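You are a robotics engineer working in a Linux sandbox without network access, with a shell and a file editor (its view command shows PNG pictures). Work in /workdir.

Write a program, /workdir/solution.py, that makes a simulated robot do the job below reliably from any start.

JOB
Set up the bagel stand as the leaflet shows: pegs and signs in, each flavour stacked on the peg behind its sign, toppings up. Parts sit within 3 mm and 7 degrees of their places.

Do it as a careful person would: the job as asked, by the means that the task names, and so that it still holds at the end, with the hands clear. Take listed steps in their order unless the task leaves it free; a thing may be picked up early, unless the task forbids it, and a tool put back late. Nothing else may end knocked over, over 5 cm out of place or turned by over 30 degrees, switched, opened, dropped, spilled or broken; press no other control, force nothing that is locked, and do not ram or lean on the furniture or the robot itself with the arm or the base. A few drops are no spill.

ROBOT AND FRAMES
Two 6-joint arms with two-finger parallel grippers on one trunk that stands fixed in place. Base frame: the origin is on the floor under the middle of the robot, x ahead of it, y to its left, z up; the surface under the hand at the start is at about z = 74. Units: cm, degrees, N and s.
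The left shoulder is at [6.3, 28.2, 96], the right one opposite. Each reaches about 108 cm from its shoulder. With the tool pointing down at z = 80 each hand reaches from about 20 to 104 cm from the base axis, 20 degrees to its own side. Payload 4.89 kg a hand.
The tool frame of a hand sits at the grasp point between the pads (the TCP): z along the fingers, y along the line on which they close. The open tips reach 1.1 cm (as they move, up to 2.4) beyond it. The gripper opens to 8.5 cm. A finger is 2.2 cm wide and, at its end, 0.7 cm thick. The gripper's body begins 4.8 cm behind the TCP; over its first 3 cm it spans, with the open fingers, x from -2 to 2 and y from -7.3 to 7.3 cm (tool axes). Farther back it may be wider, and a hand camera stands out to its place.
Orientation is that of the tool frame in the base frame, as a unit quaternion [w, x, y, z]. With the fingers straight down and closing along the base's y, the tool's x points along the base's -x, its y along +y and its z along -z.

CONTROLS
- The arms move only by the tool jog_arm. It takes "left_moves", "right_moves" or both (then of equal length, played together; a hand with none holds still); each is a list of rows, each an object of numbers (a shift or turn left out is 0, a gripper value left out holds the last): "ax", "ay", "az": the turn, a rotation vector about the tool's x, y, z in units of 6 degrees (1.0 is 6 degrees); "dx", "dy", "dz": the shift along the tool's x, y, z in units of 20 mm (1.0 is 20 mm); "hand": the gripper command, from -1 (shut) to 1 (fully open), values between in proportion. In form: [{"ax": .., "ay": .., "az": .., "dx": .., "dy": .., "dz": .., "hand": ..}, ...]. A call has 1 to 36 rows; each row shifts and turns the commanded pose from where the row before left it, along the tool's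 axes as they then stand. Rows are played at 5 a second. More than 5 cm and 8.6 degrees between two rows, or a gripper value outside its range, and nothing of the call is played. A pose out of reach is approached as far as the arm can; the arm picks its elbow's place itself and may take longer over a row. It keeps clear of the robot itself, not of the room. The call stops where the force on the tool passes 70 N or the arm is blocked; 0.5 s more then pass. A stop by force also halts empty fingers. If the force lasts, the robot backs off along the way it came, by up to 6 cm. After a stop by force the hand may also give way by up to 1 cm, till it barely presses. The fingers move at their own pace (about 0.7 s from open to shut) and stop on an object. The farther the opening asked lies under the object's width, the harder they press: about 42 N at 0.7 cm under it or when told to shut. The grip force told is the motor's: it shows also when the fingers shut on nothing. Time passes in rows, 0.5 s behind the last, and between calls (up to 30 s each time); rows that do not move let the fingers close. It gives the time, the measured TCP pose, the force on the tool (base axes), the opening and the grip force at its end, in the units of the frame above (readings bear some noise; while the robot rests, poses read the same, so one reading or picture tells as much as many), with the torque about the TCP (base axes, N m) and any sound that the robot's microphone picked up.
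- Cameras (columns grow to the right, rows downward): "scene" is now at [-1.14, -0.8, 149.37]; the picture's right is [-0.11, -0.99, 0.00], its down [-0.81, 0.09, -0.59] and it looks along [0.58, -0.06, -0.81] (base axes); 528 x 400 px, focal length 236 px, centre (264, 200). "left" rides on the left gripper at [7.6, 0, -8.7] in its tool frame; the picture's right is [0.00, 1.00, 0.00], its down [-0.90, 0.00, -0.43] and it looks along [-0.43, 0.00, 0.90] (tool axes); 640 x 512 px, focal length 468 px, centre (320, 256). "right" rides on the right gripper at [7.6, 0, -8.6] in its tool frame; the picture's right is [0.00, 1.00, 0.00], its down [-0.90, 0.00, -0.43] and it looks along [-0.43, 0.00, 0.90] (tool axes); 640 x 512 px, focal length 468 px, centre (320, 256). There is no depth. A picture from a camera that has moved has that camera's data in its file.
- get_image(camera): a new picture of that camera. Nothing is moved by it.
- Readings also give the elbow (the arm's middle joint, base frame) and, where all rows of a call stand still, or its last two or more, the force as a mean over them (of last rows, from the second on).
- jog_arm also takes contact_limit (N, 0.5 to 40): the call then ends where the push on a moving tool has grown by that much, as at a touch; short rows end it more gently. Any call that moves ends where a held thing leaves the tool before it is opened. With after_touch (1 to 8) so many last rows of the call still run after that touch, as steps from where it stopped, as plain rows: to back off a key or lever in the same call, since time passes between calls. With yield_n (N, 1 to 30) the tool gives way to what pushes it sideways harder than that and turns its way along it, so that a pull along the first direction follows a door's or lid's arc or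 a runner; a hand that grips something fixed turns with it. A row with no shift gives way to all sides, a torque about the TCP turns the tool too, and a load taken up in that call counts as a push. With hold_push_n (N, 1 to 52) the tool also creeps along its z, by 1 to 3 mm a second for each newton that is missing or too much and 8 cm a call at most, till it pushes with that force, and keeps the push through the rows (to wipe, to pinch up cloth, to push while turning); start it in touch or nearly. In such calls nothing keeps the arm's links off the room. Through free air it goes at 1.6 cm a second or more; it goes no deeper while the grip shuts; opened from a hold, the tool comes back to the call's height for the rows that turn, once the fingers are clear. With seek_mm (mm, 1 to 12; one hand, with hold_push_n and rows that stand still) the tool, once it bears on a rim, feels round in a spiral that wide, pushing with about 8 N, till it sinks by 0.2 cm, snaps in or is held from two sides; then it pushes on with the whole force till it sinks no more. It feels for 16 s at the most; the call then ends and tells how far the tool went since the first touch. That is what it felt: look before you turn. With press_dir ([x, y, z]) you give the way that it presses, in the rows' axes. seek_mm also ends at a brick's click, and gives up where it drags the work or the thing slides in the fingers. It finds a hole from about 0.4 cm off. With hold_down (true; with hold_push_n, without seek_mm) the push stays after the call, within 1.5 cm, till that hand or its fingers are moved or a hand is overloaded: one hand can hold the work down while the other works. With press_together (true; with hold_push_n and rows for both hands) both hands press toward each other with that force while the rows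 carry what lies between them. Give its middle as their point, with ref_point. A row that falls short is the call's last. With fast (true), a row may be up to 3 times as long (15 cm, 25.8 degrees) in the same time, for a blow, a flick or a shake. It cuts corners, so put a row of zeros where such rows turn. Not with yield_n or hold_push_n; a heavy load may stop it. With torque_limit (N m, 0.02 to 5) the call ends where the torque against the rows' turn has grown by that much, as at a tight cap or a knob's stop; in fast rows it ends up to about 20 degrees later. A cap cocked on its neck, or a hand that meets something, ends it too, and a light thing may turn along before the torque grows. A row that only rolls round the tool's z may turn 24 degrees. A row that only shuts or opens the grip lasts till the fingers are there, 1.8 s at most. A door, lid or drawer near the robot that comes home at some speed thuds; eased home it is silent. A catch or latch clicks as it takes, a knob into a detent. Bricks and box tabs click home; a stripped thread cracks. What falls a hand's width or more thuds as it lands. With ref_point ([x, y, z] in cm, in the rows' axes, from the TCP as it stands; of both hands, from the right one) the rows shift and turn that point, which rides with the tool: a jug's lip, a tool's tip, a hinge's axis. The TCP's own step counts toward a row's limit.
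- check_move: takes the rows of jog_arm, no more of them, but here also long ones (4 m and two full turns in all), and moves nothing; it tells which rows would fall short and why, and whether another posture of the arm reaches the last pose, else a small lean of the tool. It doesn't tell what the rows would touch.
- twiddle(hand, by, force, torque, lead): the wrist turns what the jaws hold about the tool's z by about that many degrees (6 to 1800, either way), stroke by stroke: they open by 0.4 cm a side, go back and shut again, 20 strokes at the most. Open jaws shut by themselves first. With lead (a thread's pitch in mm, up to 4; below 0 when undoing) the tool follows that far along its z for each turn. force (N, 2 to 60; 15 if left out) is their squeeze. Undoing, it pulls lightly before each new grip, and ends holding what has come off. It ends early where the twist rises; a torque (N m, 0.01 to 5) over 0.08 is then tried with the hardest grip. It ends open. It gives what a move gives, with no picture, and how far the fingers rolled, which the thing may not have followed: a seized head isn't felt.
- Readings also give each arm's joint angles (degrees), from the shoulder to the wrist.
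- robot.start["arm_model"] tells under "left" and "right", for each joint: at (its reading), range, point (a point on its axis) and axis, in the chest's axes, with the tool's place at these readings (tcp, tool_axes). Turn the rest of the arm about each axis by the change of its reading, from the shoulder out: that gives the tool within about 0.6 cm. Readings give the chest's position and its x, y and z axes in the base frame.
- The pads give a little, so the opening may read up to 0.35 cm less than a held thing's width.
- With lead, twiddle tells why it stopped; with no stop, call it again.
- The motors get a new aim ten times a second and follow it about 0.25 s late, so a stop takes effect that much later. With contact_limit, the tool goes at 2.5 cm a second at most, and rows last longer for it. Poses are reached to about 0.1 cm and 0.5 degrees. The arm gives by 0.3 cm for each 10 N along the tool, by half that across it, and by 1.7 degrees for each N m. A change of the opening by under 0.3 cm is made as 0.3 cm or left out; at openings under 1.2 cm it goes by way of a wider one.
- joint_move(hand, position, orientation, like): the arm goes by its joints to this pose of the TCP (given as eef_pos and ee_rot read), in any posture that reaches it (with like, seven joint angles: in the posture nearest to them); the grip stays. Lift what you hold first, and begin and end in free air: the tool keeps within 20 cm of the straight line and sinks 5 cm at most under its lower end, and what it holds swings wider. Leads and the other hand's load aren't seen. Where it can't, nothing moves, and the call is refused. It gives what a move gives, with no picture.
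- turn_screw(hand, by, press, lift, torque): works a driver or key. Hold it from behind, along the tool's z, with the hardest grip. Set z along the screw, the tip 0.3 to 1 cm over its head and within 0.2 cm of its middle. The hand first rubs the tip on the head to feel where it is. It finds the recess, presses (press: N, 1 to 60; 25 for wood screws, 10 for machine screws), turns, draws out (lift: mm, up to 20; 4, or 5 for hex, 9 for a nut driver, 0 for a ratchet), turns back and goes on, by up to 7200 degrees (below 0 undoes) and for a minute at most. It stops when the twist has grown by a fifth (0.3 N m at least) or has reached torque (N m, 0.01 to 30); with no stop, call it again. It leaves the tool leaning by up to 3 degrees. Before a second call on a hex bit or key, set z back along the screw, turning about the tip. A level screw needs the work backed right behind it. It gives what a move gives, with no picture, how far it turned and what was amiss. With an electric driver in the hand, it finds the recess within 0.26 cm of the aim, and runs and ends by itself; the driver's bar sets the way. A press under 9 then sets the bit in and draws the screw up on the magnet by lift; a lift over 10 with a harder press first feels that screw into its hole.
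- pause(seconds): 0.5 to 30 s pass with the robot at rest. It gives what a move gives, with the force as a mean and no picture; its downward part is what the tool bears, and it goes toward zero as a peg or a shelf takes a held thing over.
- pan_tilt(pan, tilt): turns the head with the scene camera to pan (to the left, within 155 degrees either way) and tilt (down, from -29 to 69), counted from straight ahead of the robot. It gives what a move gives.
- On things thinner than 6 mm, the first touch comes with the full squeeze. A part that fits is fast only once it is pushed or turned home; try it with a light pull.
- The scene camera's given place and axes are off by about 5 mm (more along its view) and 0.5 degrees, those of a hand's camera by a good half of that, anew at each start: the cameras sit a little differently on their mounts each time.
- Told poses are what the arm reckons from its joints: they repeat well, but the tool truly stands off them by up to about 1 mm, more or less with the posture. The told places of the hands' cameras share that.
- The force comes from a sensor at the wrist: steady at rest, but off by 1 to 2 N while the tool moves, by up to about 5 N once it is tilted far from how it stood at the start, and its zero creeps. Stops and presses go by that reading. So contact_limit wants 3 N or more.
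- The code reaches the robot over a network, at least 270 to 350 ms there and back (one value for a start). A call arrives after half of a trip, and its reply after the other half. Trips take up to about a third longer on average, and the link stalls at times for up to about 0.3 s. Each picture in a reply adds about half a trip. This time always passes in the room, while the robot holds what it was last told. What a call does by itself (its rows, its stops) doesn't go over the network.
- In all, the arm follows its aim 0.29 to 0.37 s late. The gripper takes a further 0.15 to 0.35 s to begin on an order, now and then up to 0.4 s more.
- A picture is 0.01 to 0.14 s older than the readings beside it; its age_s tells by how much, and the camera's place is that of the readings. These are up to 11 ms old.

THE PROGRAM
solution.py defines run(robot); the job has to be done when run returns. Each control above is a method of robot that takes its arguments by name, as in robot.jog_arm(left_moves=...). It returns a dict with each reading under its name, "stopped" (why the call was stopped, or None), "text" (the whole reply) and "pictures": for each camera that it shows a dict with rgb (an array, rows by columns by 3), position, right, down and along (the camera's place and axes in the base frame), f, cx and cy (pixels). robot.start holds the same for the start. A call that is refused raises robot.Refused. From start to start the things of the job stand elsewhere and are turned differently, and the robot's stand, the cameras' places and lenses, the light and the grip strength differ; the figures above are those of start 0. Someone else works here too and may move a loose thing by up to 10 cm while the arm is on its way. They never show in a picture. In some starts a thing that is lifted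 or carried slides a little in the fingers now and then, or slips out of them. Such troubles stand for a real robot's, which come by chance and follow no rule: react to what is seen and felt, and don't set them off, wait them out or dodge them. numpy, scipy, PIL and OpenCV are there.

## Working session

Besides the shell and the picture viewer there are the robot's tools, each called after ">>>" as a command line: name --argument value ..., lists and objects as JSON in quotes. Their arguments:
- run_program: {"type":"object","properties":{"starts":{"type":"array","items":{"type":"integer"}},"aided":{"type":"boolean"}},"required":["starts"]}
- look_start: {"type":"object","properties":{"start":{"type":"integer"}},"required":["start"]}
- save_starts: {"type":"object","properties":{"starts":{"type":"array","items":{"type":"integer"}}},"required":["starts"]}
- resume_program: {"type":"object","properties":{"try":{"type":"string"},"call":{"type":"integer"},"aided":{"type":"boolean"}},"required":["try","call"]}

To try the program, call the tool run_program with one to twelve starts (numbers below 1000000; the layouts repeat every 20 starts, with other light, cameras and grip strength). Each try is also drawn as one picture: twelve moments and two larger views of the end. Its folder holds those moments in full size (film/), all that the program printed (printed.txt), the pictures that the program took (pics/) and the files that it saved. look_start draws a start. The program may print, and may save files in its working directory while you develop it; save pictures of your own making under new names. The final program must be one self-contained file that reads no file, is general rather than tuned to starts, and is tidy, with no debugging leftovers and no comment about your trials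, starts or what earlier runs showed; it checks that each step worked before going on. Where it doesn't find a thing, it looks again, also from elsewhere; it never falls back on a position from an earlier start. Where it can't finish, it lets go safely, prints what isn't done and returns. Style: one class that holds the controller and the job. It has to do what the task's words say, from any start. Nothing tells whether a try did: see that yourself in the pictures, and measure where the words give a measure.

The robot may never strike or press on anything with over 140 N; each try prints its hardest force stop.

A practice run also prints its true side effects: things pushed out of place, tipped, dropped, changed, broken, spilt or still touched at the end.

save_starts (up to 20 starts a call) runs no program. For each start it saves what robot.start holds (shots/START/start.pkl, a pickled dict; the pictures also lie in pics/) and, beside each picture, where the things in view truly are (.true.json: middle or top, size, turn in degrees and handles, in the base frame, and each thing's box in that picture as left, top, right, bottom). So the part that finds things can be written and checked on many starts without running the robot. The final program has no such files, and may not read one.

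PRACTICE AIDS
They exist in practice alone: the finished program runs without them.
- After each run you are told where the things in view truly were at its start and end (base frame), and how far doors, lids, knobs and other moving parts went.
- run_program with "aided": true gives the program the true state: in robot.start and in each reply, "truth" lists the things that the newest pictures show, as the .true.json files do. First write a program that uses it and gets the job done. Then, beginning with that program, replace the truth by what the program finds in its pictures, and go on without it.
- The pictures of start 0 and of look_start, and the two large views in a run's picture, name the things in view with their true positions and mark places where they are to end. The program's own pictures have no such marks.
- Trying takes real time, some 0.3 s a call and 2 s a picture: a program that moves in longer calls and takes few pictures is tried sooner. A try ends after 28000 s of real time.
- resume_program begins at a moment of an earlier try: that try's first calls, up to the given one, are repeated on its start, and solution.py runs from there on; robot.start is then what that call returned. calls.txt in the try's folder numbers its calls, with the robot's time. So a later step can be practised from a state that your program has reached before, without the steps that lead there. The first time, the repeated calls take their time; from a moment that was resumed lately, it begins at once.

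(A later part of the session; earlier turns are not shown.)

```bash
cd /workdir; cat src/c_vision.py
```

```text
    # ------------------------------------------------------------------ seeing

    @staticmethod
    def contour(form, size):
        """Samples of the lines that can make up a form's silhouette.

        Each has a point, a tangent, an outward direction, the radius of the tube round the line
        and the least cosine between the outward direction and the silhouette's normal.
        """
        samples = []

        def circle(centre, radius, count, outward, tube, cosine):
            for angle in (np.arange(count) + 0.5) * 2 * np.pi / count:
                spoke = np.array([np.cos(angle), np.sin(angle), 0.0])
                samples.append((centre + radius * spoke, np.cross(Z, spoke),
                                outward[0] * spoke + outward[1] * Z, tube, cosine))

        def line(centre, tangent, length, count, outward, tube, cosine):
            for share in (np.arange(count) + 0.5) / count - 0.5:
                samples.append((centre + share * length * tangent, tangent, outward, tube, cosine))

        half = np.sqrt(0.5)
        if form == 'bagel':
            circle(0 * Z, 1.6, 32, (1, 0), 1.24, 0.0)
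            circle(0 * Z, 1.8, 10, (-1, 0), 0.97, 0.0)
        elif form == 'stacked':
            circle(0 * Z, 1.6, 40, (0.82, 0.57), 1.24, 0.66)
        elif form == 'peg':
            for side in (-1, 1):
                line(0 * Z, Z, size[2] - 0.4, 14, side * X, size[0] / 2, 0.0)
                circle(side * size[2] / 2 * Z, size[0] / 2, 10, (half, side * half), 0.0, half)
        elif form == 'marks':
            for column in (-1, 0, 1):
                socket, slot = (np.array([column * PITCH, y, BASE_TOP]) for y in (SOCKET_Y, SLOT_Y))
                circle(socket, 0.95, 20, (-1, 0), 0.0, 0.0)
                for side in (-1, 1):
                    line(slot + side * 0.24 * Y, X, 5.2, 9, -side * Y, 0.0, 0.0)
                    line(slot + side * 2.88 * X, Y, 0.2, 2, -side * X, 0.0, 0.0)
        else:
            for axis, first, second in itertools.product(range(3), (-1, 1), (-1, 1)):
                outward = np.roll([0, first, second], axis)
                count = int(np.clip(size[axis] * 1.5, 1, max(10, size[axis] / 2)))
                if form != 'sheet' or outward[2] <= 0:
                    line(outward * size / 2, np.eye(3)[axis], 0.92 * size[axis], count, outward * half, 0.0, half)
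        return [np.array(column, np.float32) for column in zip(*samples)]

    @staticmethod
    def silhouette(contour, pose, eye):
        """Points and outward normals of a contour seen from `eye`, and which of them are on the
        silhouette. The pose may hold many positions and rotations at once."""
        points, tangents, outward, tube, cosine = contour
        position, back = np.float32(pose[0])[..., None, :], np.float32(pose[1]).swapaxes(-1, -2)
        normals = np.cross(tangents, points - (np.float32(eye) - position) @ np.float32(pose[1]))
        normals /= np.sqrt(np.einsum('...i,...i', normals, normals))[..., None] + 1e-6
        facing = np.einsum('...i,...i', normals, outward)
        normals *= np.sign(facing)[..., None]
        return (points + tube[:, None] * normals) @ back + position, normals @ back, np.abs(facing) >= cosine

    def look(self, hand):
        """Takes a picture with a hand's camera."""
        picture = self.robot.get_image(camera=hand)['pictures'][hand]
        logs = np.log(cv2.GaussianBlur(np.float32(picture['rgb']), (0, 0), 0.8) + 6)
        view = Record(hand=hand, colours=logs @ OPPONENT.T, focal=picture['f'],
                      centre=np.array([picture['cx'], picture['cy']]) - 0.5,
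                      told=(np.array(picture['position']),
                            np.transpose([picture[axis] for axis in ('right', 'down', 'along')])))
        self.mount(view)
        view.fingers = np.zeros(logs.shape[:2], np.uint8)
        position, rotation = self.pose(hand)
        opening = self.reply[hand + '_grip_width']
        tip = self.tip(opening)
        finger = ((1.2, -0.1, 0.9, tip + 0.1), (1.2, -0.1, 1.7, tip - 2.2), (1.2, -0.1, 1.9, tip - 3.8))
        knuckle = ((1.4, 0.0, 2.4, tip - 3.6), (2.0, -1.2, 3.4, tip - 6.0), (2.0, -opening / 2, 3.4, -5.0))
        for side, piece in itertools.product((-1, 1), (finger, knuckle)):
            corners = [(face * x, side * (opening / 2 + y), z)
                       for x, inner, outer, z in piece for face in (-1, 1) for y in (inner, outer)]
            self.cover(view, view.fingers, position + corners @ rotation.T)
        return view

    def mount(self, view):
        """Sets a view's camera pose from the told one and the arm's calibration."""
        arm = self.arms[view.hand]
        eye, view.axes = self.chain(view.told, (arm.camera_shift, arm.camera_turn))
        view.eye = eye + arm.offset

    @staticmethod
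    def project(view, points):
        local = (points - np.float32(view.eye)) @ np.float32(view.axes)
        return np.float32(local[..., :2] / np.maximum(local[..., 2:], 0.5) * view.focal + view.centre)

    def sample(self, view, image, points):
        """Values of an image at points in space; NaN outside of the picture."""
        pixels = self.project(view, points)
        values = cv2.remap(image, pixels.reshape(-1, pixels.shape[-2], 2), None, cv2.INTER_LINEAR,
                           borderValue=(np.nan,) * 3)
        return values.reshape(pixels.shape[:-1] + image.shape[2:])

    def cover(self, view, mask, points):
        cv2.fillConvexPoly(mask, cv2.convexHull(np.int32(np.round(self.project(view, points)))), 1)

    @staticmethod
    def deviation(colours, kind, spread):
        """How far colours lie from a kind's own, which pales where the picture is very bright."""
        warmth, pinkness, lightness = KINDS[kind][2]
        fade = np.float32(np.interp(colours[..., 2], [4.7, 5.15, 5.5], [1.0, 0.87, 0.5]))
        clipped = np.clip(1 - (colours[..., 2] - 5.44) * 8, 0.5, 1) if warmth > 0.3 else 1
        misses = (colours[..., 0] / clipped - warmth * fade, colours[..., 1] / clipped - pinkness * np.sqrt(fade),
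                  colours[..., 2] - lightness)
        return np.sqrt(sum((miss / scale) ** 2 for miss, scale in zip(misses, spread)))

    def outline(self, view, things):
        """Mask of the pixels that some things may take up."""
        mask = np.zeros_like(view.fingers)
        for thing in things:
            points, normals, on = self.silhouette(self.contours[thing.kind], thing.pose, view.eye)
            self.cover(view, mask, (points + 0.25 * normals)[on])
        return mask

    def relief(self, view, rack):
        """How unlike a fallen peg each pixel of the rack is. Both are of the same wood: the peg
        shows only by being paler than the shadows beside it."""
        paleness, top = view.colours[..., 2] - view.colours[..., 0], np.zeros_like(view.fingers)
        corners = np.array([(x, y, 1) for x in (-1, 1) for y in (-1, 1)]) * rack.size / 2
        self.cover(view, top, rack.pose[0] + corners @ rack.pose[1].T)
        width, relief = 0.5 * view.focal / np.linalg.norm(rack.pose[0] - view.eye), np.zeros_like(paleness)
        for face in (top, self.outline(view, [rack]) > top):
            total, weight = (cv2.GaussianBlur(np.float32(face) * values, (0, 0), width) for values in (paleness, 1))
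            relief += face * (3 + 12 * (total / (weight + 1e-6) - paleness))
        return relief

    def unlikeness(self, view, kind, hidden=()):
        """How far each pixel is from a kind's colour; NaN on the fingers and on hidden things."""
        colours = view.colours - np.float32(self.arms[view.hand].white)
        distance = np.minimum(self.deviation(colours, kind, KINDS[kind][3]), 8)
        for rack in [thing for thing in hidden if thing.kind == 'rack' and KINDS[kind][0] == 'peg']:
            distance = np.maximum(distance, self.relief(view, rack))
            hidden = [thing for thing in hidden if thing is not rack]
        distance[(view.fingers | self.outline(view, hidden)) > 0] = np.nan
        return distance

    def rate(self, contour, pose, views, maps, margin, least=0.45):
        """Share of the silhouette that has the right colour inside and another one outside.
        It is marked down where less than the share `least` is in view."""
        total = seen = possible = 0
        for view, distance in zip(views, maps):
            points, normals, on = self.silhouette(contour, pose, view.eye)
            inner, outer = (self.sample(view, distance, points + side * normals) for side in (-margin, margin))
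            match = np.clip((outer - inner) / 1.2, 0, 1) * np.clip((3.4 - inner) / 1.4, 0, 1)
            visible = on & np.isfinite(match)
            total += np.where(visible, match, 0).sum(-1)
            seen += visible.sum(-1)
            possible += on.sum(-1)
        return total / np.maximum(seen, least * possible + 1e-6)

    def edges(self, contour, pose, view, distance, reach):
        """Looks across the silhouette for edges. Gives the points, their normals, how far out
        the edge lies from each, and the width of a pixel there."""
        points, normals, on = self.silhouette(contour, pose, view.eye)
        pixel = float(np.linalg.norm(pose[0] - view.eye)) / view.focal
        reach = np.clip(reach / pixel, 3, 30)
        steps = np.arange(-reach - 2.5, reach + 3, 0.5)
        across = points[:, None] + normals[:, None] * (steps * pixel)[:, None]
        profiles = self.sample(view, distance, across)
        slope = np.nan_to_num(gaussian_filter1d(profiles, 2.2, axis=1, order=1, truncate=2.3)) * 2
        inside = np.nan_to_num(np.roll(profiles, 5, axis=1), nan=8)
        strength = slope * np.clip((4.2 - inside) / 2, 0, 1) * np.exp(-0.5 * (steps / reach) ** 2)
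        row, best = np.arange(len(points)), strength[:, 5:-5].argmax(1) + 5
        for _ in range(2):
            best = np.clip(best + slope[row[:, None], best[:, None] + [-1, 0, 1]].argmax(1) - 1, 1, len(steps) - 2)
        before, peak, after = (slope[row, best + shift] for shift in (-1, 0, 1))
        found = on & (peak > 0.2) & (before > 0) & (after > 0) & (inside[row, best] < 4.2)
        fine = np.clip(0.5 * (before - after) / np.minimum(before - 2 * peak + after, -1e-6), -1, 1)
        return points[found], normals[found], ((steps[best] + 0.5 * fine) * pixel)[found], pixel

    @staticmethod
    def solve(slopes, misses, noise, prior, state):
        """Robust least-squares step for a state that has a zero-mean prior."""
        step = np.zeros(len(state))
        for widen in (4, 2, 1, 1):
            weight = 0.25 / (noise ** 2 + ((misses - slopes @ step) / widen) ** 2) / widen ** 2
            weight /= 1 + ((misses - slopes @ step) / (3 * widen * noise)) ** 2
            step = np.linalg.solve(slopes.T * weight @ slopes + np.diag(prior ** -2),
                                   slopes.T * weight @ misses - state * prior ** -2)
        return step

    def fit(self, contour, pose, views, maps, freedom, reach=0.7, frame=np.eye(3)):
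        """Moves a pose till its silhouette lies on the edges in the views. `freedom` is how far it
        is expected to shift along and turn about each axis of `frame`."""
        state, fitted = np.zeros(6), pose
        for share in (1, 0.7, 0.45, 0.25, 0.15):
            slopes, misses, noise = [], [], []
            for view, distance in zip(views, maps):
                points, normals, miss, pixel = self.edges(contour, fitted, view, distance, reach * share)
                lever = np.radians(np.cross(points - fitted[0], normals))
                slopes.append(np.hstack([normals @ frame, lever @ frame]))
                misses.append(miss)
                noise.append(np.full(len(miss), 0.6 * pixel + 0.02 + 0.1 * reach * share))
            state += self.solve(np.vstack(slopes), np.hstack(misses), np.hstack(noise),
                                np.maximum(freedom, 1e-3), state)
            fitted = pose[0] + frame @ state[:3], self.turn(frame @ state[3:]) @ pose[1]
        return fitted

    def guesses(self, kind, view, distance, count, tumbled):
        """Random resting poses of a kind that put it on pixels of its colour."""
        rows, columns = np.nonzero(distance < 1.8)
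        chosen = self.random.integers(len(rows), size=count)
        rays = np.c_[(np.c_[columns[chosen], rows[chosen]] - view.centre) / view.focal, np.ones(count)] @ view.axes.T
        rotations = self.turn(self.random.uniform(0, 360, (count, 1)) * Z)
        level = np.full(count, TABLE + (0.4 if KINDS[kind][0] == 'bagel' and not tumbled else 0.0))
        if tumbled:
            leans = self.random.normal(0, 25, (count, 3)) * (self.random.random((count, 1)) < 0.4)
            sides = Rotation.create_group('O').as_matrix()[self.random.integers(24, size=count)]
            rotations = rotations @ self.turn(leans) @ sides
            level += self.random.choice([0.0, 0.0, 0.0, 0.5, 1.5, 2.6, 2.6], count)
        size = np.array(KINDS[kind][1])
        spots = np.einsum('nij,nj->ni', rotations, self.random.uniform(-0.45, 0.45, (count, 3)) * size)
        heights = level + np.abs(rotations[:, 2]) @ size / 2 + spots[:, 2]
        return view.eye + rays * ((heights - view.eye[2]) / rays[:, 2])[:, None] - spots, rotations

    def detect(self, kind, views, hidden=(), tumbled=False, near=None):
        """Finds things of a kind, standing as they should or `tumbled` anyhow, in the whole
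        picture or `near` a point. Gives pairs of rating and pose, the best first."""
        contour, maps = self.contours[kind], [self.unlikeness(view, kind, hidden) for view in views]
        margin = {'peg': 0.4, 'sign': 0.4, 'bagel': 0.5}.get(KINDS[kind][0], 1.0)
        seeds = [self.guesses(kind, view, distance, (8000 if tumbled else 2500) // len(views), tumbled)
                 for view, distance in zip(views, maps) if np.count_nonzero(distance < 1.8) > 20]
        if not seeds:
            return []
        positions, rotations = (np.concatenate(part) for part in zip(*seeds))
        if near is not None:
            close = np.linalg.norm((positions - near)[:, :2], axis=1) < 8
            positions, rotations = positions[close], rotations[close]
        if not len(positions):
            return []

        def rate(pose, margin):
            return self.rate(contour, pose, views, maps, margin) * (self.vacant(kind, pose[0]) if tumbled else 1)

        order = np.argsort(-rate((positions, rotations), margin))
        cells = np.c_[positions[order] // 2.5, np.abs(rotations[order, 2]).argmax(1)]
        kept = order[np.sort(np.unique(cells, axis=0, return_index=True)[1])[:36]]
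        positions, rotations = positions[kept], rotations[kept]
        free = np.array([1, 1, tumbled, tumbled, tumbled, 1])
        freedom = free * np.repeat([1.3 * margin, 12.0], 3)
        for scale in np.geomspace(1.3, 0.2, 10):
            steps = self.random.normal(size=(len(positions), 36, 6)) * freedom * scale
            steps[:, 0] = 0
            turns = self.turn(steps[..., 3:].reshape(-1, 3)).reshape(len(positions), -1, 3, 3)
            tried = positions[:, None] + steps[..., :3], turns @ rotations[:, None]
            ratings = rate(tried, margin * (0.5 + 0.5 * scale))
            best = np.arange(len(positions)), ratings.argmax(1)
            positions, rotations, ratings = tried[0][best], tried[1][best], ratings[best]
        found = []
        for index in np.argsort(-ratings)[:12 if tumbled else 36]:
            pose = positions[index], rotations[index]
            if ratings[index] > 0.25 and (tumbled or all(np.linalg.norm(pose[0] - p[0]) > 3 for _, p in found)):
                pose = self.fit(contour, pose, views, maps, freedom, margin)
                found.append((float(rate(pose, max(0.2, margin * 0.6))), pose))
        return sorted(found, key=lambda pair: -pair[0])

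    def calibrate(self, hand, views, base):
        """Fits a hand camera's place on its mount, together with the base's pose, to views of the
        base's sockets and slots. The first arm fixes the base; the second is shifted to agree."""
        arm, state = self.arms[hand], np.zeros(10)
        prior = np.array([0.4, 0.4, 0.6, 0.4, 0.4, 0.4, 2.0, 2.0, 0.5, 4.0])
        maps = [self.unlikeness(view, 'base') for view in views]
        pose = base.pose
        for reach in (1.0, 0.8, 0.6, 0.4, 0.25, 0.15, 0.1, 0.1):
            slopes, misses, noise = [], [], []
            for view, distance in zip(views, maps):
                points, normals, miss, pixel = self.edges(self.marks, pose, view, distance, reach)
                swing = np.radians(np.cross(points - view.eye, normals))
                lever = np.radians(np.cross(points - pose[0], normals))
                slopes.append(np.hstack([-normals @ view.axes, -swing @ view.axes, normals, lever[:, 2:]]))
                misses.append(miss)
                noise.append(np.full(len(miss), 0.5 * pixel + 0.15 * reach))
            state += self.solve(np.vstack(slopes), np.hstack(misses), np.hstack(noise), prior, state)
            arm.camera_shift, arm.camera_turn = state[:3].copy(), self.turn(state[3:6])
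            pose = base.pose[0] + state[6:9], self.turn(state[9] * Z) @ base.pose[1]
            for view in views:
                self.mount(view)
        rating = self.rate(self.marks, pose, views, maps, 0.15)
        spots = pose[0] + np.mgrid[-11:12:2, -2.5:0.5, BASE_TOP:2].reshape(3, -1).T @ pose[1].T
        arm.white = np.nanmedian([self.sample(view, view.colours, spots) for view in views], (0, 1)) * [1, 1, 0]
        return rating, pose
```

```bash
cd /workdir; cat src/d_find.py
```

```text
    # ------------------------------------------------------------------ finding things

    def view(self, hand, target, distance, swing, lean):
        """Looks at a point from a distance, leaning from the vertical and swung round from the
        arm's own direction; from farther off, or more upright, where that is not free."""
        arm = self.arms[hand]
        if arm.load is None:
            self.use(hand)
        balls = self.body(8.5, arm.load)
        sight = np.array([-0.17, 0, 0.98] if arm.load else [-0.43, 0, 0.9])
        for share, more in itertools.product((1.0, 0.6, 0.2), (0, 3, 6, 10)):
            rotation = self.tool(self.bearing(hand, target) + swing * max(share, 0.5), 25.5 - lean * share)
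            position = target - rotation @ (np.array([7.6, 0, -8.7]) + (distance + more) * sight)
            poses = position[None], rotation[None]
            if (position[2] > 90 and self.clearance(hand, poses, balls, self.things)[0] > 2
                    and 24 < self.wrist(hand, poses)[1][0] < 80):
                self.travel(hand, (position, rotation), opening=None if arm.load else 8.5)
                break
        return self.look(hand)

    def overview(self, x, y, swing=0.0):
        """A picture from high above a place on the table."""
        target = np.array([x, y, TABLE + 1])
        hand = self.hand_for(target)
        return self.view(hand, target, 56, swing - self.bearing(hand, target), 15)

    def overviews(self):
        """Pictures of the whole table, one after the other, from ever more places."""
        for x, swing in ((56, 0), (42, 35), (68, -35)):
            for y in (28, 0, -28):
                yield self.overview(x, y, swing)

    def in_front(self, thing, view):
        """The parts that may hide some of a thing."""
        parts = self.parts(thing) + [arm.load for arm in self.arms.values() if arm.load and arm.load is not thing]
        if thing.form not in HANDLING:
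            return parts
        limit = np.linalg.norm(thing.pose[0] - view.eye) - 1
        parts = [part for part in parts if np.linalg.norm(part.pose[0] - view.eye) < limit
                 and np.linalg.norm((part.pose[0] - thing.pose[0])[:2]) > 1.5]
        return parts + (self.loose('rack') if thing.form == 'peg' and abs(thing.pose[1][2, 2]) < 0.9 else [])

    def bare(self, thing):
        """A thing's contour without what is sunk in a hole or covered by a stack."""
        contour = self.contours[thing.kind]
        if thing.form == 'bagel' and thing.support:
            return self.stacked
        if thing.form in ('peg', 'sign') and thing.pose[1][2, 2] ** 2 > 0.8:
            points = thing.pose[0] + contour[0] @ thing.pose[1].T
            free = np.all([self.distance(box, points) > 0.2 for box in self.things if box.form == 'box'], 0)
            return [column[free] for column in contour] if free.any() else contour
        return contour

    def match(self, thing, views, freedom, frame=np.eye(3), contour=None, least=0.45):
        """Fits a thing to views, near the pose that it is thought to have. Gives rating and pose."""
        if contour is None:
            contour = self.bare(thing)
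        maps = [self.unlikeness(view, thing.kind, self.in_front(thing, view)) for view in views]
        margin = 0.2 if thing.form in HANDLING or contour is self.marks else 0.5
        position, rotation = thing.pose

        def fitted(start):
            pose = self.fit(contour, (start, rotation), views, maps, np.array(freedom), frame=frame)
            return float(self.rate(contour, pose, views, maps, margin, least)), pose

        # A peg's long sides fit almost as well a little nearer or farther off: it gets one start only.
        first = fitted(position)
        if first[0] > 0.85 or thing.form == 'peg':
            return first
        places = position + self.random.normal(size=(150, 3)) * freedom[:3] @ frame.T
        second = fitted(places[self.rate(contour, (places, rotation), views, maps, 1.5 * margin, least).argmax()])
        return second if second[0] > first[0] + 0.15 else first

    def shown(self, part, view):
        """Share of a part's silhouette that nothing keeps from being seen."""
        points, _, on = self.silhouette(self.contours[part.kind], part.pose, view.eye)
        distance = self.unlikeness(view, part.kind, self.in_front(part, view))
        return np.isfinite(self.sample(view, distance, points))[on].mean()

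    def surface(self, part, view):
        """Colours on a grid over the side of a bagel or sign that faces the camera."""
        axis = 2 if part.form == 'bagel' else 1
        side = np.sign((view.eye - part.pose[0]) @ part.pose[1][:, axis])
        if part.form == 'bagel':
            radius, angle = np.mgrid[1.3:2.3:0.05, 0:2 * np.pi:0.025]
            points = radius * np.cos(angle), radius * np.sin(angle), side * np.sqrt(1 - (radius - 1.8) ** 2)
        else:
            z, x = np.mgrid[-1.9:1.95:0.05, -2.2:2.25:0.05]
            points = x, np.full(x.shape, 0.2 * side), z
        colours = np.float32(view.colours - self.arms[view.hand].white)
        colours[np.isnan(self.unlikeness(view, part.kind, self.in_front(part, view)))] = np.nan
        return self.sample(view, colours, part.pose[0] + np.stack(points, -1) @ part.pose[1].T), side

    def facing(self, part, views):
        """The view that shows a bagel's or sign's face best."""
        normal = part.pose[1][:, 2 if part.form == 'bagel' else 1]
        return max(views, key=lambda view: abs((view.eye - part.pose[0]) @ normal)
                   / np.linalg.norm(view.eye - part.pose[0]) * np.isfinite(self.surface(part, view)[0]).mean())

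    def looks_right(self, part, views):
        """Whether a part is more like its own kind than like any other, in length or in colour."""
        rivals = [kind for kind in KINDS if KINDS[kind][0] == part.form]
        if part.form == 'peg':
            pegs = [self.thing(kind, self.chain(part.pose, (shift * Z, np.eye(3))))
                    for kind in rivals if kind != part.kind for shift in (-1, 1)]
            ratings = [self.match(peg, views, (0.1, 0.1, 0.1, 1, 1, 1))[0] * self.rests(peg) for peg in [part] + pegs]
            return ratings[0] > max(ratings) - 0.03
        colours = self.surface(part, self.facing(part, views))[0]
        colours = colours[len(colours) // 2 if part.support and part.form == 'sign' else 0:].reshape(-1, 3)
        colours = colours[np.isfinite(colours[:, 0])]
        if len(colours) < 100:
            return False
        colour = np.median(colours, 0)
        return part.kind == min(rivals, key=lambda kind: self.deviation(colour, kind, (0.15, 0.03, 0.5)))

    @staticmethod
    def speckle(colours):
        """Fine detail of the lightness along the rows of a grid of colours."""
        lightness = colours[..., 2]
        return np.abs(gaussian_filter1d(lightness, 0.8, axis=1) - gaussian_filter1d(lightness, 3, axis=1))

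    def find_top(self, part, views):
        """Turns a part's frame so that z points to a bagel's toppings or to a sign's lettered half."""
        view = self.facing(part, views)
        colours, side = self.surface(part, view)
        detail = np.nan_to_num(self.speckle(colours))
        if part.form == 'bagel':
            plain = np.interp(np.linalg.norm(view.eye - part.pose[0]), [14, 28], [0.05, 0.03])
            wrong = (np.percentile(detail, 93) > plain) != (side > 0)
        else:
            wrong = detail[:len(detail) // 2].sum() > detail[len(detail) // 2:].sum()
        if wrong:
            part.pose = part.pose[0], part.pose[1] @ self.turn(180 * Y)

    def level(self, part, views):
        """Takes a part to rest squarely on the surface under it, if it looks much as if it did."""
        position, rotation = part.pose
        axis = np.abs(rotation[2]).argmax()
        if part.form == 'peg' and axis != 2:
            up = Z - rotation[:, 2] * rotation[2, 2]
        else:
            up = rotation[:, axis] * np.sign(rotation[2, axis])
        correction = Rotation.align_vectors([Z], [up])[0]
        square = self.thing(part.kind, (position.copy(), correction.as_matrix() @ rotation))
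        square.pose[0][2] = self.floor(position) + self.extent(part, square.pose[1][2])
        limit = 12 if part.form == 'bagel' else 6
        if np.degrees(correction.magnitude()) < limit and abs(square.pose[0][2] - position[2]) < 0.35:
            part.pose = self.match(square, views, (0.3, 0.3, 0, 0, 0, 2))[1]

    def note_bagels(self, view):
        """Brings the list of the loose bagels up to date with a picture."""
        for bagel in self.parts():
            if bagel.form == 'bagel' and not bagel.placed:
                if self.shown(bagel, view) > 0.9 and self.match(bagel, [view], (0.4, 0.4, 0, 0, 0, 0))[0] < 0.45:
                    self.things = self.others(bagel)
        for _, flavour, count in COLUMNS:
            kind = flavour + ' bagel'
            if sum(thing.kind == kind for thing in self.things) >= count:
                continue
            for rating, pose in self.detect(kind, [view], self.parts()):
                bagel = self.thing(kind, pose)
                free = all(self.distance(thing, pose[0]) > 1.8 for thing in self.things if thing.form != 'tray')
                if rating > 0.75 and free and self.looks_right(bagel, [view]):
                    bagel.pose[0][2] = self.floor(pose[0]) + bagel.size[2] / 2
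                    self.things.append(bagel)

    def find_base(self, view):
        """The base's pose, if the picture shows it. The sockets and slots tell its front; when they
        are covered, the way that it faced before does."""
        for outline, (position, rotation) in self.detect('base', [view], self.parts())[:3]:
            turns = [self.thing('base', (position, self.turn(yaw * Z) @ rotation)) for yaw in (0, 180)]
            rating, pose = max((self.match(base, [view], (1, 1, 0, 0, 0, 3), contour=self.marks) for base in turns),
                               key=lambda pair: pair[0])
            if rating > 0.5:
                return pose
            if outline > 0.8 and self.base and np.linalg.norm(position - self.base.pose[0]) < 12:
                return max((base.pose for base in turns), key=lambda pose: pose[1][:, 0] @ self.base.pose[1][:, 0])
        return None

    def note_fixtures(self, views):
        """Finds the rack, the trays and the leaflet; what is seated in the rack moves with it."""
        for kind, count, least in (('rack', 1, 0.7), ('tray', 2, 0.62), ('leaflet', 1, 0.6)):
            known = self.loose(kind)
            hidden = [self.base] + (self.loose('tray') if kind == 'leaflet' else [])
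            found = [pair for view in views for pair in self.detect(kind, [view], hidden)[:3]
                     if pair[0] > least and (kind != 'leaflet' or abs(pair[1][1][0, 1]) > 0.7)]
            kept = []
            for _, (position, rotation) in sorted(found, key=lambda pair: -pair[0]):
                if len(kept) < count and all(np.linalg.norm(position - other) > 22 for other in kept):
                    kept.append(position)
                    if rotation[0, 1] < 0:
                        rotation = self.turn(180 * Z) @ rotation
                    fixture = self.thing(kind, (position, rotation))
                    if kind == 'leaflet':
                        lean = self.turn(-LEAFLET_LEAN * X)
                        fixture.size = np.array(LEAFLET_ROOM)
                        fixture.pose = self.chain(fixture.pose, (lean @ LEAFLET_MIDDLE, lean))
                    same = [thing for thing in known if np.linalg.norm(thing.pose[0] - fixture.pose[0]) < 14]
                    if same and kind != 'leaflet' and np.linalg.norm(same[0].pose[0] - position) > 1.5:
                        self.shift(same[0], fixture.pose)
                    elif not same and len(known) < count:
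                        self.things.append(fixture)

    def racked(self, rack, kind, column, views):
        """Fits a peg or sign to one of the rack's holes; they are so wide that a peg may lean in
        them. Gives the rating and the part."""
        form, size = KINDS[kind][:2]
        hole = np.array([column * RACK_PITCH, RACK_PEG_Y if form == 'peg' else RACK_SIGN_Y, RACK_FLOOR + 0.6])
        options = []
        for lean in [0 * X] + [13 * self.turn(yaw * Z)[0] for yaw in range(0, 360, 45) if form == 'peg']:
            turn, play = self.turn(lean), 3 * lean.any()
            part = self.thing(kind, self.chain(rack.pose, (hole + (size[2] / 2 - 0.6) * turn[:, 2], turn)))
            part.support = rack
            rating, part.pose = self.match(part, views, (0.3, 0.3, 0, play, play, 1))
            foot = part.pose[0] - (size[2] / 2 - 0.6) * part.pose[1][:, 2]
            if np.linalg.norm(self.chain(self.invert(rack.pose), (foot, turn))[0] - hole) < 0.7:
                options.append((rating - 0.02 * play, part))
        return max(options, key=lambda pair: pair[0], default=(0, None))

    def note_rack(self, rack):
        """Looks which pegs and signs stand in the rack."""
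        self.things = [thing for thing in self.things if thing.support is not rack]
        hand = self.hand_for(rack.pose[0])
        square = self.angles(rack.pose[1])[2] + 90 - self.bearing(hand, rack.pose[0])
        views = [self.view(hand, rack.pose[0] + 3 * Z, 33, square + swing, lean)
                 for swing, lean in ((-35, 36), (0, 28), (35, 40))]
        rack.pose = self.match(rack, views, (1, 1, 0, 0, 0, 3))[1]
        for form, column in itertools.product(('sign', 'peg'), (-1, 0, 1)):
            options = [self.racked(rack, kind, column, views) for kind in KINDS if KINDS[kind][0] == form]
            for rating, part in sorted(options, key=lambda pair: -pair[0]):
                if rating > 0.6 and (form == 'peg' or self.looks_right(part, views)):
                    self.things = [thing for thing in self.things if thing.form != form
                                   or np.linalg.norm(thing.pose[0] - part.pose[0]) > 2.5] + [part]
                    break

    def survey(self):
        """Finds everything on the table and calibrates both hand cameras on the base."""
        views, pose = [], None
        for view in self.overviews():
            views.append(view)
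            pose = pose or self.find_base(view)
            if pose and len(views) >= 3:
                break
        else:
            raise RuntimeError('the base was not found')
        self.base = self.thing('base', pose)
        self.things.append(self.base)
        self.note_fixtures(views)
        for hand in ('right', 'left'):
            self.calibrate_arm(hand, fixes_base=hand == 'right')
        for view in views:
            self.mount(view)
        self.things = [self.base]
        self.note_fixtures(views)
        for view in views:
            self.note_bagels(view)
        for rack in self.loose('rack'):
            self.note_rack(rack)

    def calibrate_arm(self, hand, fixes_base):
        arm = self.arms[hand]
        for _ in range(3):
            target = self.base.pose[0] + BASE_TOP * Z
            views = [self.view(hand, target, *place)
                     for place in ((38, 0, 5), (27, -70, 25), (27, 0, 42), (27, 70, 25), (25, 0, 0))]
            rating, pose = self.calibrate(hand, views, self.base)
            if rating > 0.8 and fixes_base:
                arm.offset = (TABLE + BASE_TOP - pose[0][2]) * Z
                self.base.pose = pose[0] + arm.offset, pose[1]
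            elif rating > 0.8:
                arm.offset = self.base.pose[0] - pose[0]
            if rating > 0.8 and np.linalg.norm(arm.offset[:2]) < 0.5:
                arm.aim = self.pose(hand)
                return
            arm.offset, arm.camera_shift, arm.camera_turn = np.zeros(3), np.zeros(3), np.eye(3)
            self.refind_base(hand)
        raise RuntimeError('the %s camera could not be calibrated' % hand)

    def refind_base(self, hand):
        for place in ((45, 60, 20), (50, -60, 15), (45, 0, 15), (55, 90, 5)):
            pose = self.find_base(self.view(hand, self.base.pose[0], *place))
            if pose:
                return self.shift(self.base, pose)
        raise RuntimeError('the base was not found again')

    def check_base(self, view):
        """Follows the base in a picture taken over it; false if it is no longer there."""
        rating, pose = self.match(self.base, [view], (0.2, 0.2, 0, 0, 0, 0.7), contour=self.marks, least=0.2)
        if rating > 0.65:
            self.shift(self.base, pose)
            return True
        return self.match(self.base, [view], (0.1, 0.1, 0, 0, 0, 0.3), least=0.1)[0] > 0.5

    def inspect(self, kind, position):
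        """Looks closely, from four sides, for a part in any pose near a place."""
        hand = self.hand_for(position)
        views = [self.view(hand, position, 28, *place) for place in ((-80, 35), (0, 32), (0, 3), (80, 35))]
        for rack in self.loose('rack'):
            rating, pose = self.match(rack, views, (1, 1, 0, 0, 0, 3))
            if rating > 0.7 and self.distance(rack, position) < 5:
                self.shift(rack, pose)
        hidden = self.parts() + (self.loose('rack') if KINDS[kind][0] == 'peg' else [])
        for rough, pose in self.detect(kind, views, hidden, True, position)[:3]:
            part = self.thing(kind, pose)
            for _ in range(2):
                rating, part.pose = self.match(part, views, (0.5, 0.5, 0.5, 20, 20, 20))
            if rough > 0.55 and rating > 0.55 and self.rests(part) and self.looks_right(part, views):
                self.level(part, views)
                if part.form != 'peg':
                    self.find_top(part, views)
                self.things.insert(0, part)
                return part
        return None

    def sightings(self, kind, views):
        """Places at which some pictures seem to show a part of a kind."""
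        for view in views:
            self.note_fixtures([view])
            found = self.detect(kind, [view], self.parts() + self.loose('rack'), True)
            yield from (position for rating, (position, _) in found if rating > 0.6)

    def search(self, kind, near):
        """Looks for a part that is not where it was: round `near`, all over the table, on the rack."""
        places = [self.sightings(kind, self.overviews()),
                  (rack.pose[0] + x * rack.pose[1][:, 0] + Z for rack in self.loose('rack') for x in (-7, 7))]
        if near is not None:
            spot = np.r_[near[:2], TABLE + 2]
            views = (self.view(self.hand_for(spot), spot, 42, *place) for place in ((0, 8), (70, 30)))
            places = [self.sightings(kind, views), [spot]] + places
        tried = []
        for position in itertools.chain(*places):
            if all(np.linalg.norm((position - other)[:2]) > 4 for other in tried):
                tried.append(position)
                if self.inspect(kind, position):
                    return True
        return False
```

```bash
cd /workdir; cat src/e_plan.py
```

```text
    # ------------------------------------------------------------------ planning

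    def grasps(self, part):
        """Ways to take a part: pairs of tool pose and the part's width between the pads."""
        position, rotation = part.pose
        if part.form == 'sign':
            pinches = [(rotation @ self.turn(spin * Z), 1.4, part.size[0]) for spin in (0, 180)]
            pinches += [(rotation @ self.turn(spin * Y), 0.0, part.size[2]) for spin in (90, -90)]
        else:
            level = np.degrees(np.arctan2(-rotation[2, 0], rotation[2, 1])) if abs(rotation[2, 2]) < 0.999 else 0
            ends, along = ((0, 180), part.size[2] / 2 - 1.8) if part.form == 'peg' else ((0,), 0.0)
            pinches = [(rotation @ self.turn((level + spin) * Z) @ self.turn(end * X), along, part.size[0])
                       for spin in range(0, 360, 5 * len(ends) + 5) for end in ends]
        handling = HANDLING[part.form]
        bottom = position[2] - self.extent(part, rotation[2])
        pitches = self.turn(np.arange(0, 360, handling.pitch)[:, None] * X) @ -np.array([Y, X, Z])
        for frame, along, width in pinches:
            point = position + along * frame[:, 2]
            room = point[2] - bottom - handling.gap
            for tool in frame @ pitches:
                slant, steep = abs(tool[2, 0]), -tool[2, 2]
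                if steep > 0.45 and abs(tool[2, 1]) < 0.6:
                    # A slanted finger has only its lower corner beside a flat part.
                    side = 1.1 if slant < 0.1 else min(1.1, room / (steep + slant))
                    depth = min(handling.depth, (room - side * slant) / steep)
                    touch = np.array([(side - 1.1) * np.sign(tool[2, 0]), 0, self.tip(width) - depth])
                    yield (point - tool @ touch, tool), width

    def effort(self, hand, poses, opening, things):
        """How awkward each of some tool poses is; infinite where it is blocked or out of reach."""
        positions, rotations = (np.array(column) for column in zip(*poses))
        balls = self.body(opening)
        tight = self.clearance(hand, (positions, rotations), balls, things)
        roomy = np.min([self.clearance(hand, (positions - back * rotations[..., 2] + 0.45 * Z, rotations), balls, things)
                        for back in (0, 1.5, 3, 5.5)], 0)
        _, stretch, roll = self.wrist(hand, (positions, rotations))
        lean = np.degrees(np.arccos(np.clip(-rotations[:, 2, 2], -1, 1)))
        cost = (12 * np.maximum(0.6 - roomy, 0) + (roll / 130) ** 2 + lean / 35 + 3 * np.maximum(-rotations[:, 2, 0], 0)
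                + 0.01 * stretch + 0.4 * np.maximum(stretch - 75, 0) + 0.2 * np.maximum(32 - stretch, 0))
        return np.where((tight > -0.15) & (roomy > 0.05) & (stretch < 80.5) & (roll < 168) & (lean < 64), cost, np.inf)

    def seat_pose(self, seat, turn=np.eye(3)):
        return self.chain(self.base.pose, (seat.position, turn))

    def seatings(self, part, hold, seat):
        """Ways to put a held part into its seat: pairs of cost and tool pose. A bagel that would
        have to be dropped the last bit of its way costs more, for it may bounce off centre."""
        turns = self.turn(np.arange(0, 360, 180 if part.form == 'sign' else 10)[:, None] * Z)
        if part.form == 'peg':
            turns = turns @ self.turn(180 * (hold[0] @ hold[1][:, 2] > 0) * X)
        tools = [self.tool_at(seat, turn, hold) for turn in turns]
        drop = self.chain(tools[0], hold)[0][2] - self.seat_pose(seat)[0][2]
        return [(12 * min(drop, 1) + 4 * (part.form == 'sign' and index), tool) for index, tool in enumerate(tools)]

    def tool_at(self, seat, turn, hold):
        """Where the tool lets go of a part: at its seat or, if a peg would meet the palm, higher."""
        tool = self.chain(self.seat_pose(seat, turn), self.invert(hold))
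        if seat.peg_top is None or tool[1][2, 2] > -0.9:
            return tool
        return self.raised(tool, max(0.0, self.base.pose[0][2] + seat.peg_top - 4.45 - tool[0][2]))

    def free_spot(self, part):
        """A clear place on the table near a part, among the other things."""
        fixtures = [thing for thing in self.things if thing.form in ('box', 'tray')]
        corners = np.vstack([thing.pose[0] + self.contours[thing.kind][0] @ thing.pose[1].T for thing in fixtures])
        low, high = corners.min(0) + 4, corners.max(0) - 4
        spots = np.mgrid[max(low[0], 32):min(high[0], 72):1.5, low[1]:high[1]:1.5, TABLE + 0.5:TABLE + 1]
        spots = spots.reshape(3, -1).T
        room = np.min([self.distance(thing, spots) for thing in self.others(part)], 0)
        merit = np.minimum(room, 10) - 0.06 * np.linalg.norm(spots - part.pose[0], axis=1)
        return spots[(merit + self.random.normal(0, 0.3, len(spots))).argmax()]

    def restings(self, part, hold, spot, opening):
        """Ways to lay a held part down at a spot: pairs of cost and tool pose. A bagel is let go so
        that it tips over toppings up, if the hand can turn it that far."""
        pitches = np.arange(-55, 56, 5)
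        ups = np.array([(self.tool(0, pitch) @ hold[1])[2] for pitch in pitches])
        if part.form == 'bagel':
            costs = np.where(ups[:, 2] > 0.3, 3 * (1 - ups[:, 2]), 12 + 5 * ups[:, 2])
        else:
            costs = 10 * (np.abs(ups[:, 2]) if part.form == 'peg' else np.hypot(ups[:, 0], ups[:, 2]))
        options = []
        for yaw in range(0, 360, 30):
            rotation = self.tool(yaw, pitches[costs.argmin()])
            position = spot - rotation @ hold[0]
            position[2] = TABLE + 0.15 + max(self.extent(part, rotation[2] @ hold[1]) - rotation[2] @ hold[0],
                                             self.overhang(rotation, opening))
            options.append((costs.min() + self.random.uniform(0, 1.5), (position, rotation)))
        return options

    def plans(self, part, seat):
        """Ways to bring a part to its seat or, with no seat, to a free spot; the easiest first."""
        others, plans = self.others(part), []
        grasps = list(self.grasps(part))
        spot = None if seat else self.free_spot(part)
        for hand, width in itertools.product(SIDES, sorted({width for _, width in grasps})):
            picks = [tool for tool, across in grasps if across == width]
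            opening = width + HANDLING[part.form].spare
            endings = {}
            for pick, cost in zip(picks, self.effort(hand, picks, opening, others)):
                if not np.isfinite(cost):
                    continue
                hold = self.chain(self.invert(pick), part.pose)
                axes = hold[1] if part.form == 'sign' else hold[1][:, 2]
                style = tuple(np.round(np.r_[hold[0], axes.ravel()], 2))
                if style not in endings:
                    extras, goals = zip(*(self.seatings(part, hold, seat) if seat
                                          else self.restings(part, hold, spot, opening)))
                    endings[style] = (goals, self.effort(hand, goals, opening, others) + extras,
                                      np.array([self.split(hand, goal)[6] for goal in goals]))
                goals, costs, yaws = endings[style]
                tries = sum(np.linalg.norm(pick[0] - old[0]) < 2 and np.trace(pick[1].T @ old[1]) > 2.8
                            for old in self.picks)
                costs = (costs + cost + np.abs(yaws - self.split(hand, pick)[6]) / 300
                         + 0.5 * self.arms[hand].parked + 1.5 * tries)
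                goal = goals[costs.argmin()]
                if np.isfinite(costs.min()) and tries < 3:
                    plans.append(Record(cost=costs.min(), part=part, seat=seat, hand=hand, width=width,
                                        opening=opening, hold=hold, pick=pick, goal=goal,
                                        turn=self.base.pose[1].T @ goal[1] @ hold[1]))
        return sorted(plans, key=lambda plan: plan.cost)

    def choose(self, parts, seat):
        """The easiest plan that an arm can carry out with the first part that has one. A part that
        is awkward to take goes aside first."""
        for part, target in itertools.product(parts, (seat, None)):
            for plan in self.plans(part, target)[:14]:
                self.use(plan.hand)
                above = self.backed(plan.pick, 8)
                if self.reachable(plan.hand, [above, plan.pick, above, self.raised(plan.goal, 8), plan.goal]):
                    self.picks.append(plan.pick)
                    return plan
        return None

    def shoves(self, part):
        """Ways for shut finger tips to push a part along and off what it lies against: pairs of
        hand and tool poses, the easiest first. A peg is pushed by one of its ends."""
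        (middle, rotation), others, options = part.pose, self.others(part), []
        axis = rotation[:, np.abs(rotation[2, :2]).argmin() if part.form == 'sign' else 2]
        headings = np.degrees(np.arctan2(axis[1], axis[0])) + np.arange(0, 360, 180 if part.form == 'peg' else 30)
        level = middle[2] - self.extent(part, rotation[2]) + (0.15 if part.form == 'sign' else 0.3)
        outline = middle + self.contours[part.kind][0] @ rotation.T
        for heading, side in itertools.product(headings, (-1, 1)):
            ahead, aside, _ = self.turn(heading * Z).T
            rear = middle - self.extent(part, ahead @ rotation) * ahead
            tips = rear + np.array([(-2.0, 0.75), (0.0, 0.75), (3.0, 1.9)]) @ [ahead, side * aside]
            room = np.min([self.distance(thing, outline + tips[2] - tips[0]) for thing in others], 0)
            crowding = np.maximum(1.5 - room, 0).mean()
            for hand, spin, pitch in itertools.product(SIDES, range(0, 360, 90), (-25, 0, 25)):
                tool = self.tool(heading + spin, pitch)
                places = tips - self.tip(0) * tool[:, 2]
                places[:, 2] = level + self.overhang(tool, 0.0)
                way = [(place, tool) for place in places]
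                cost = self.effort(hand, way, 0.0, others).mean() + 4 * crowding + self.random.uniform(0, 0.5)
                if np.isfinite(cost):
                    options.append((cost, hand, way))
        return [option[1:] for option in sorted(options, key=lambda option: option[0])]

    def detour(self, part, seat):
        """Corners that keep a carried part from passing over the other pegs and their stacks."""
        x, y, _ = self.chain(self.invert(self.base.pose), part.pose)[0]
        goal = seat.position[0]
        if part.form != 'sign':
            corners = [(goal, SOCKET_Y + 7 * np.sign(y - SOCKET_Y))]
        elif y < SLOT_Y + 1:
            corners = []
        else:
            end = 18 * np.sign(x + goal if y > 8 else x)
            corners = [(end, 9)] * bool(y > 8) + [(end, -9), (goal, -9)]
        return [self.chain(self.base.pose, (np.array([*corner, 0]), np.eye(3)))[0][:2] for corner in corners]
```

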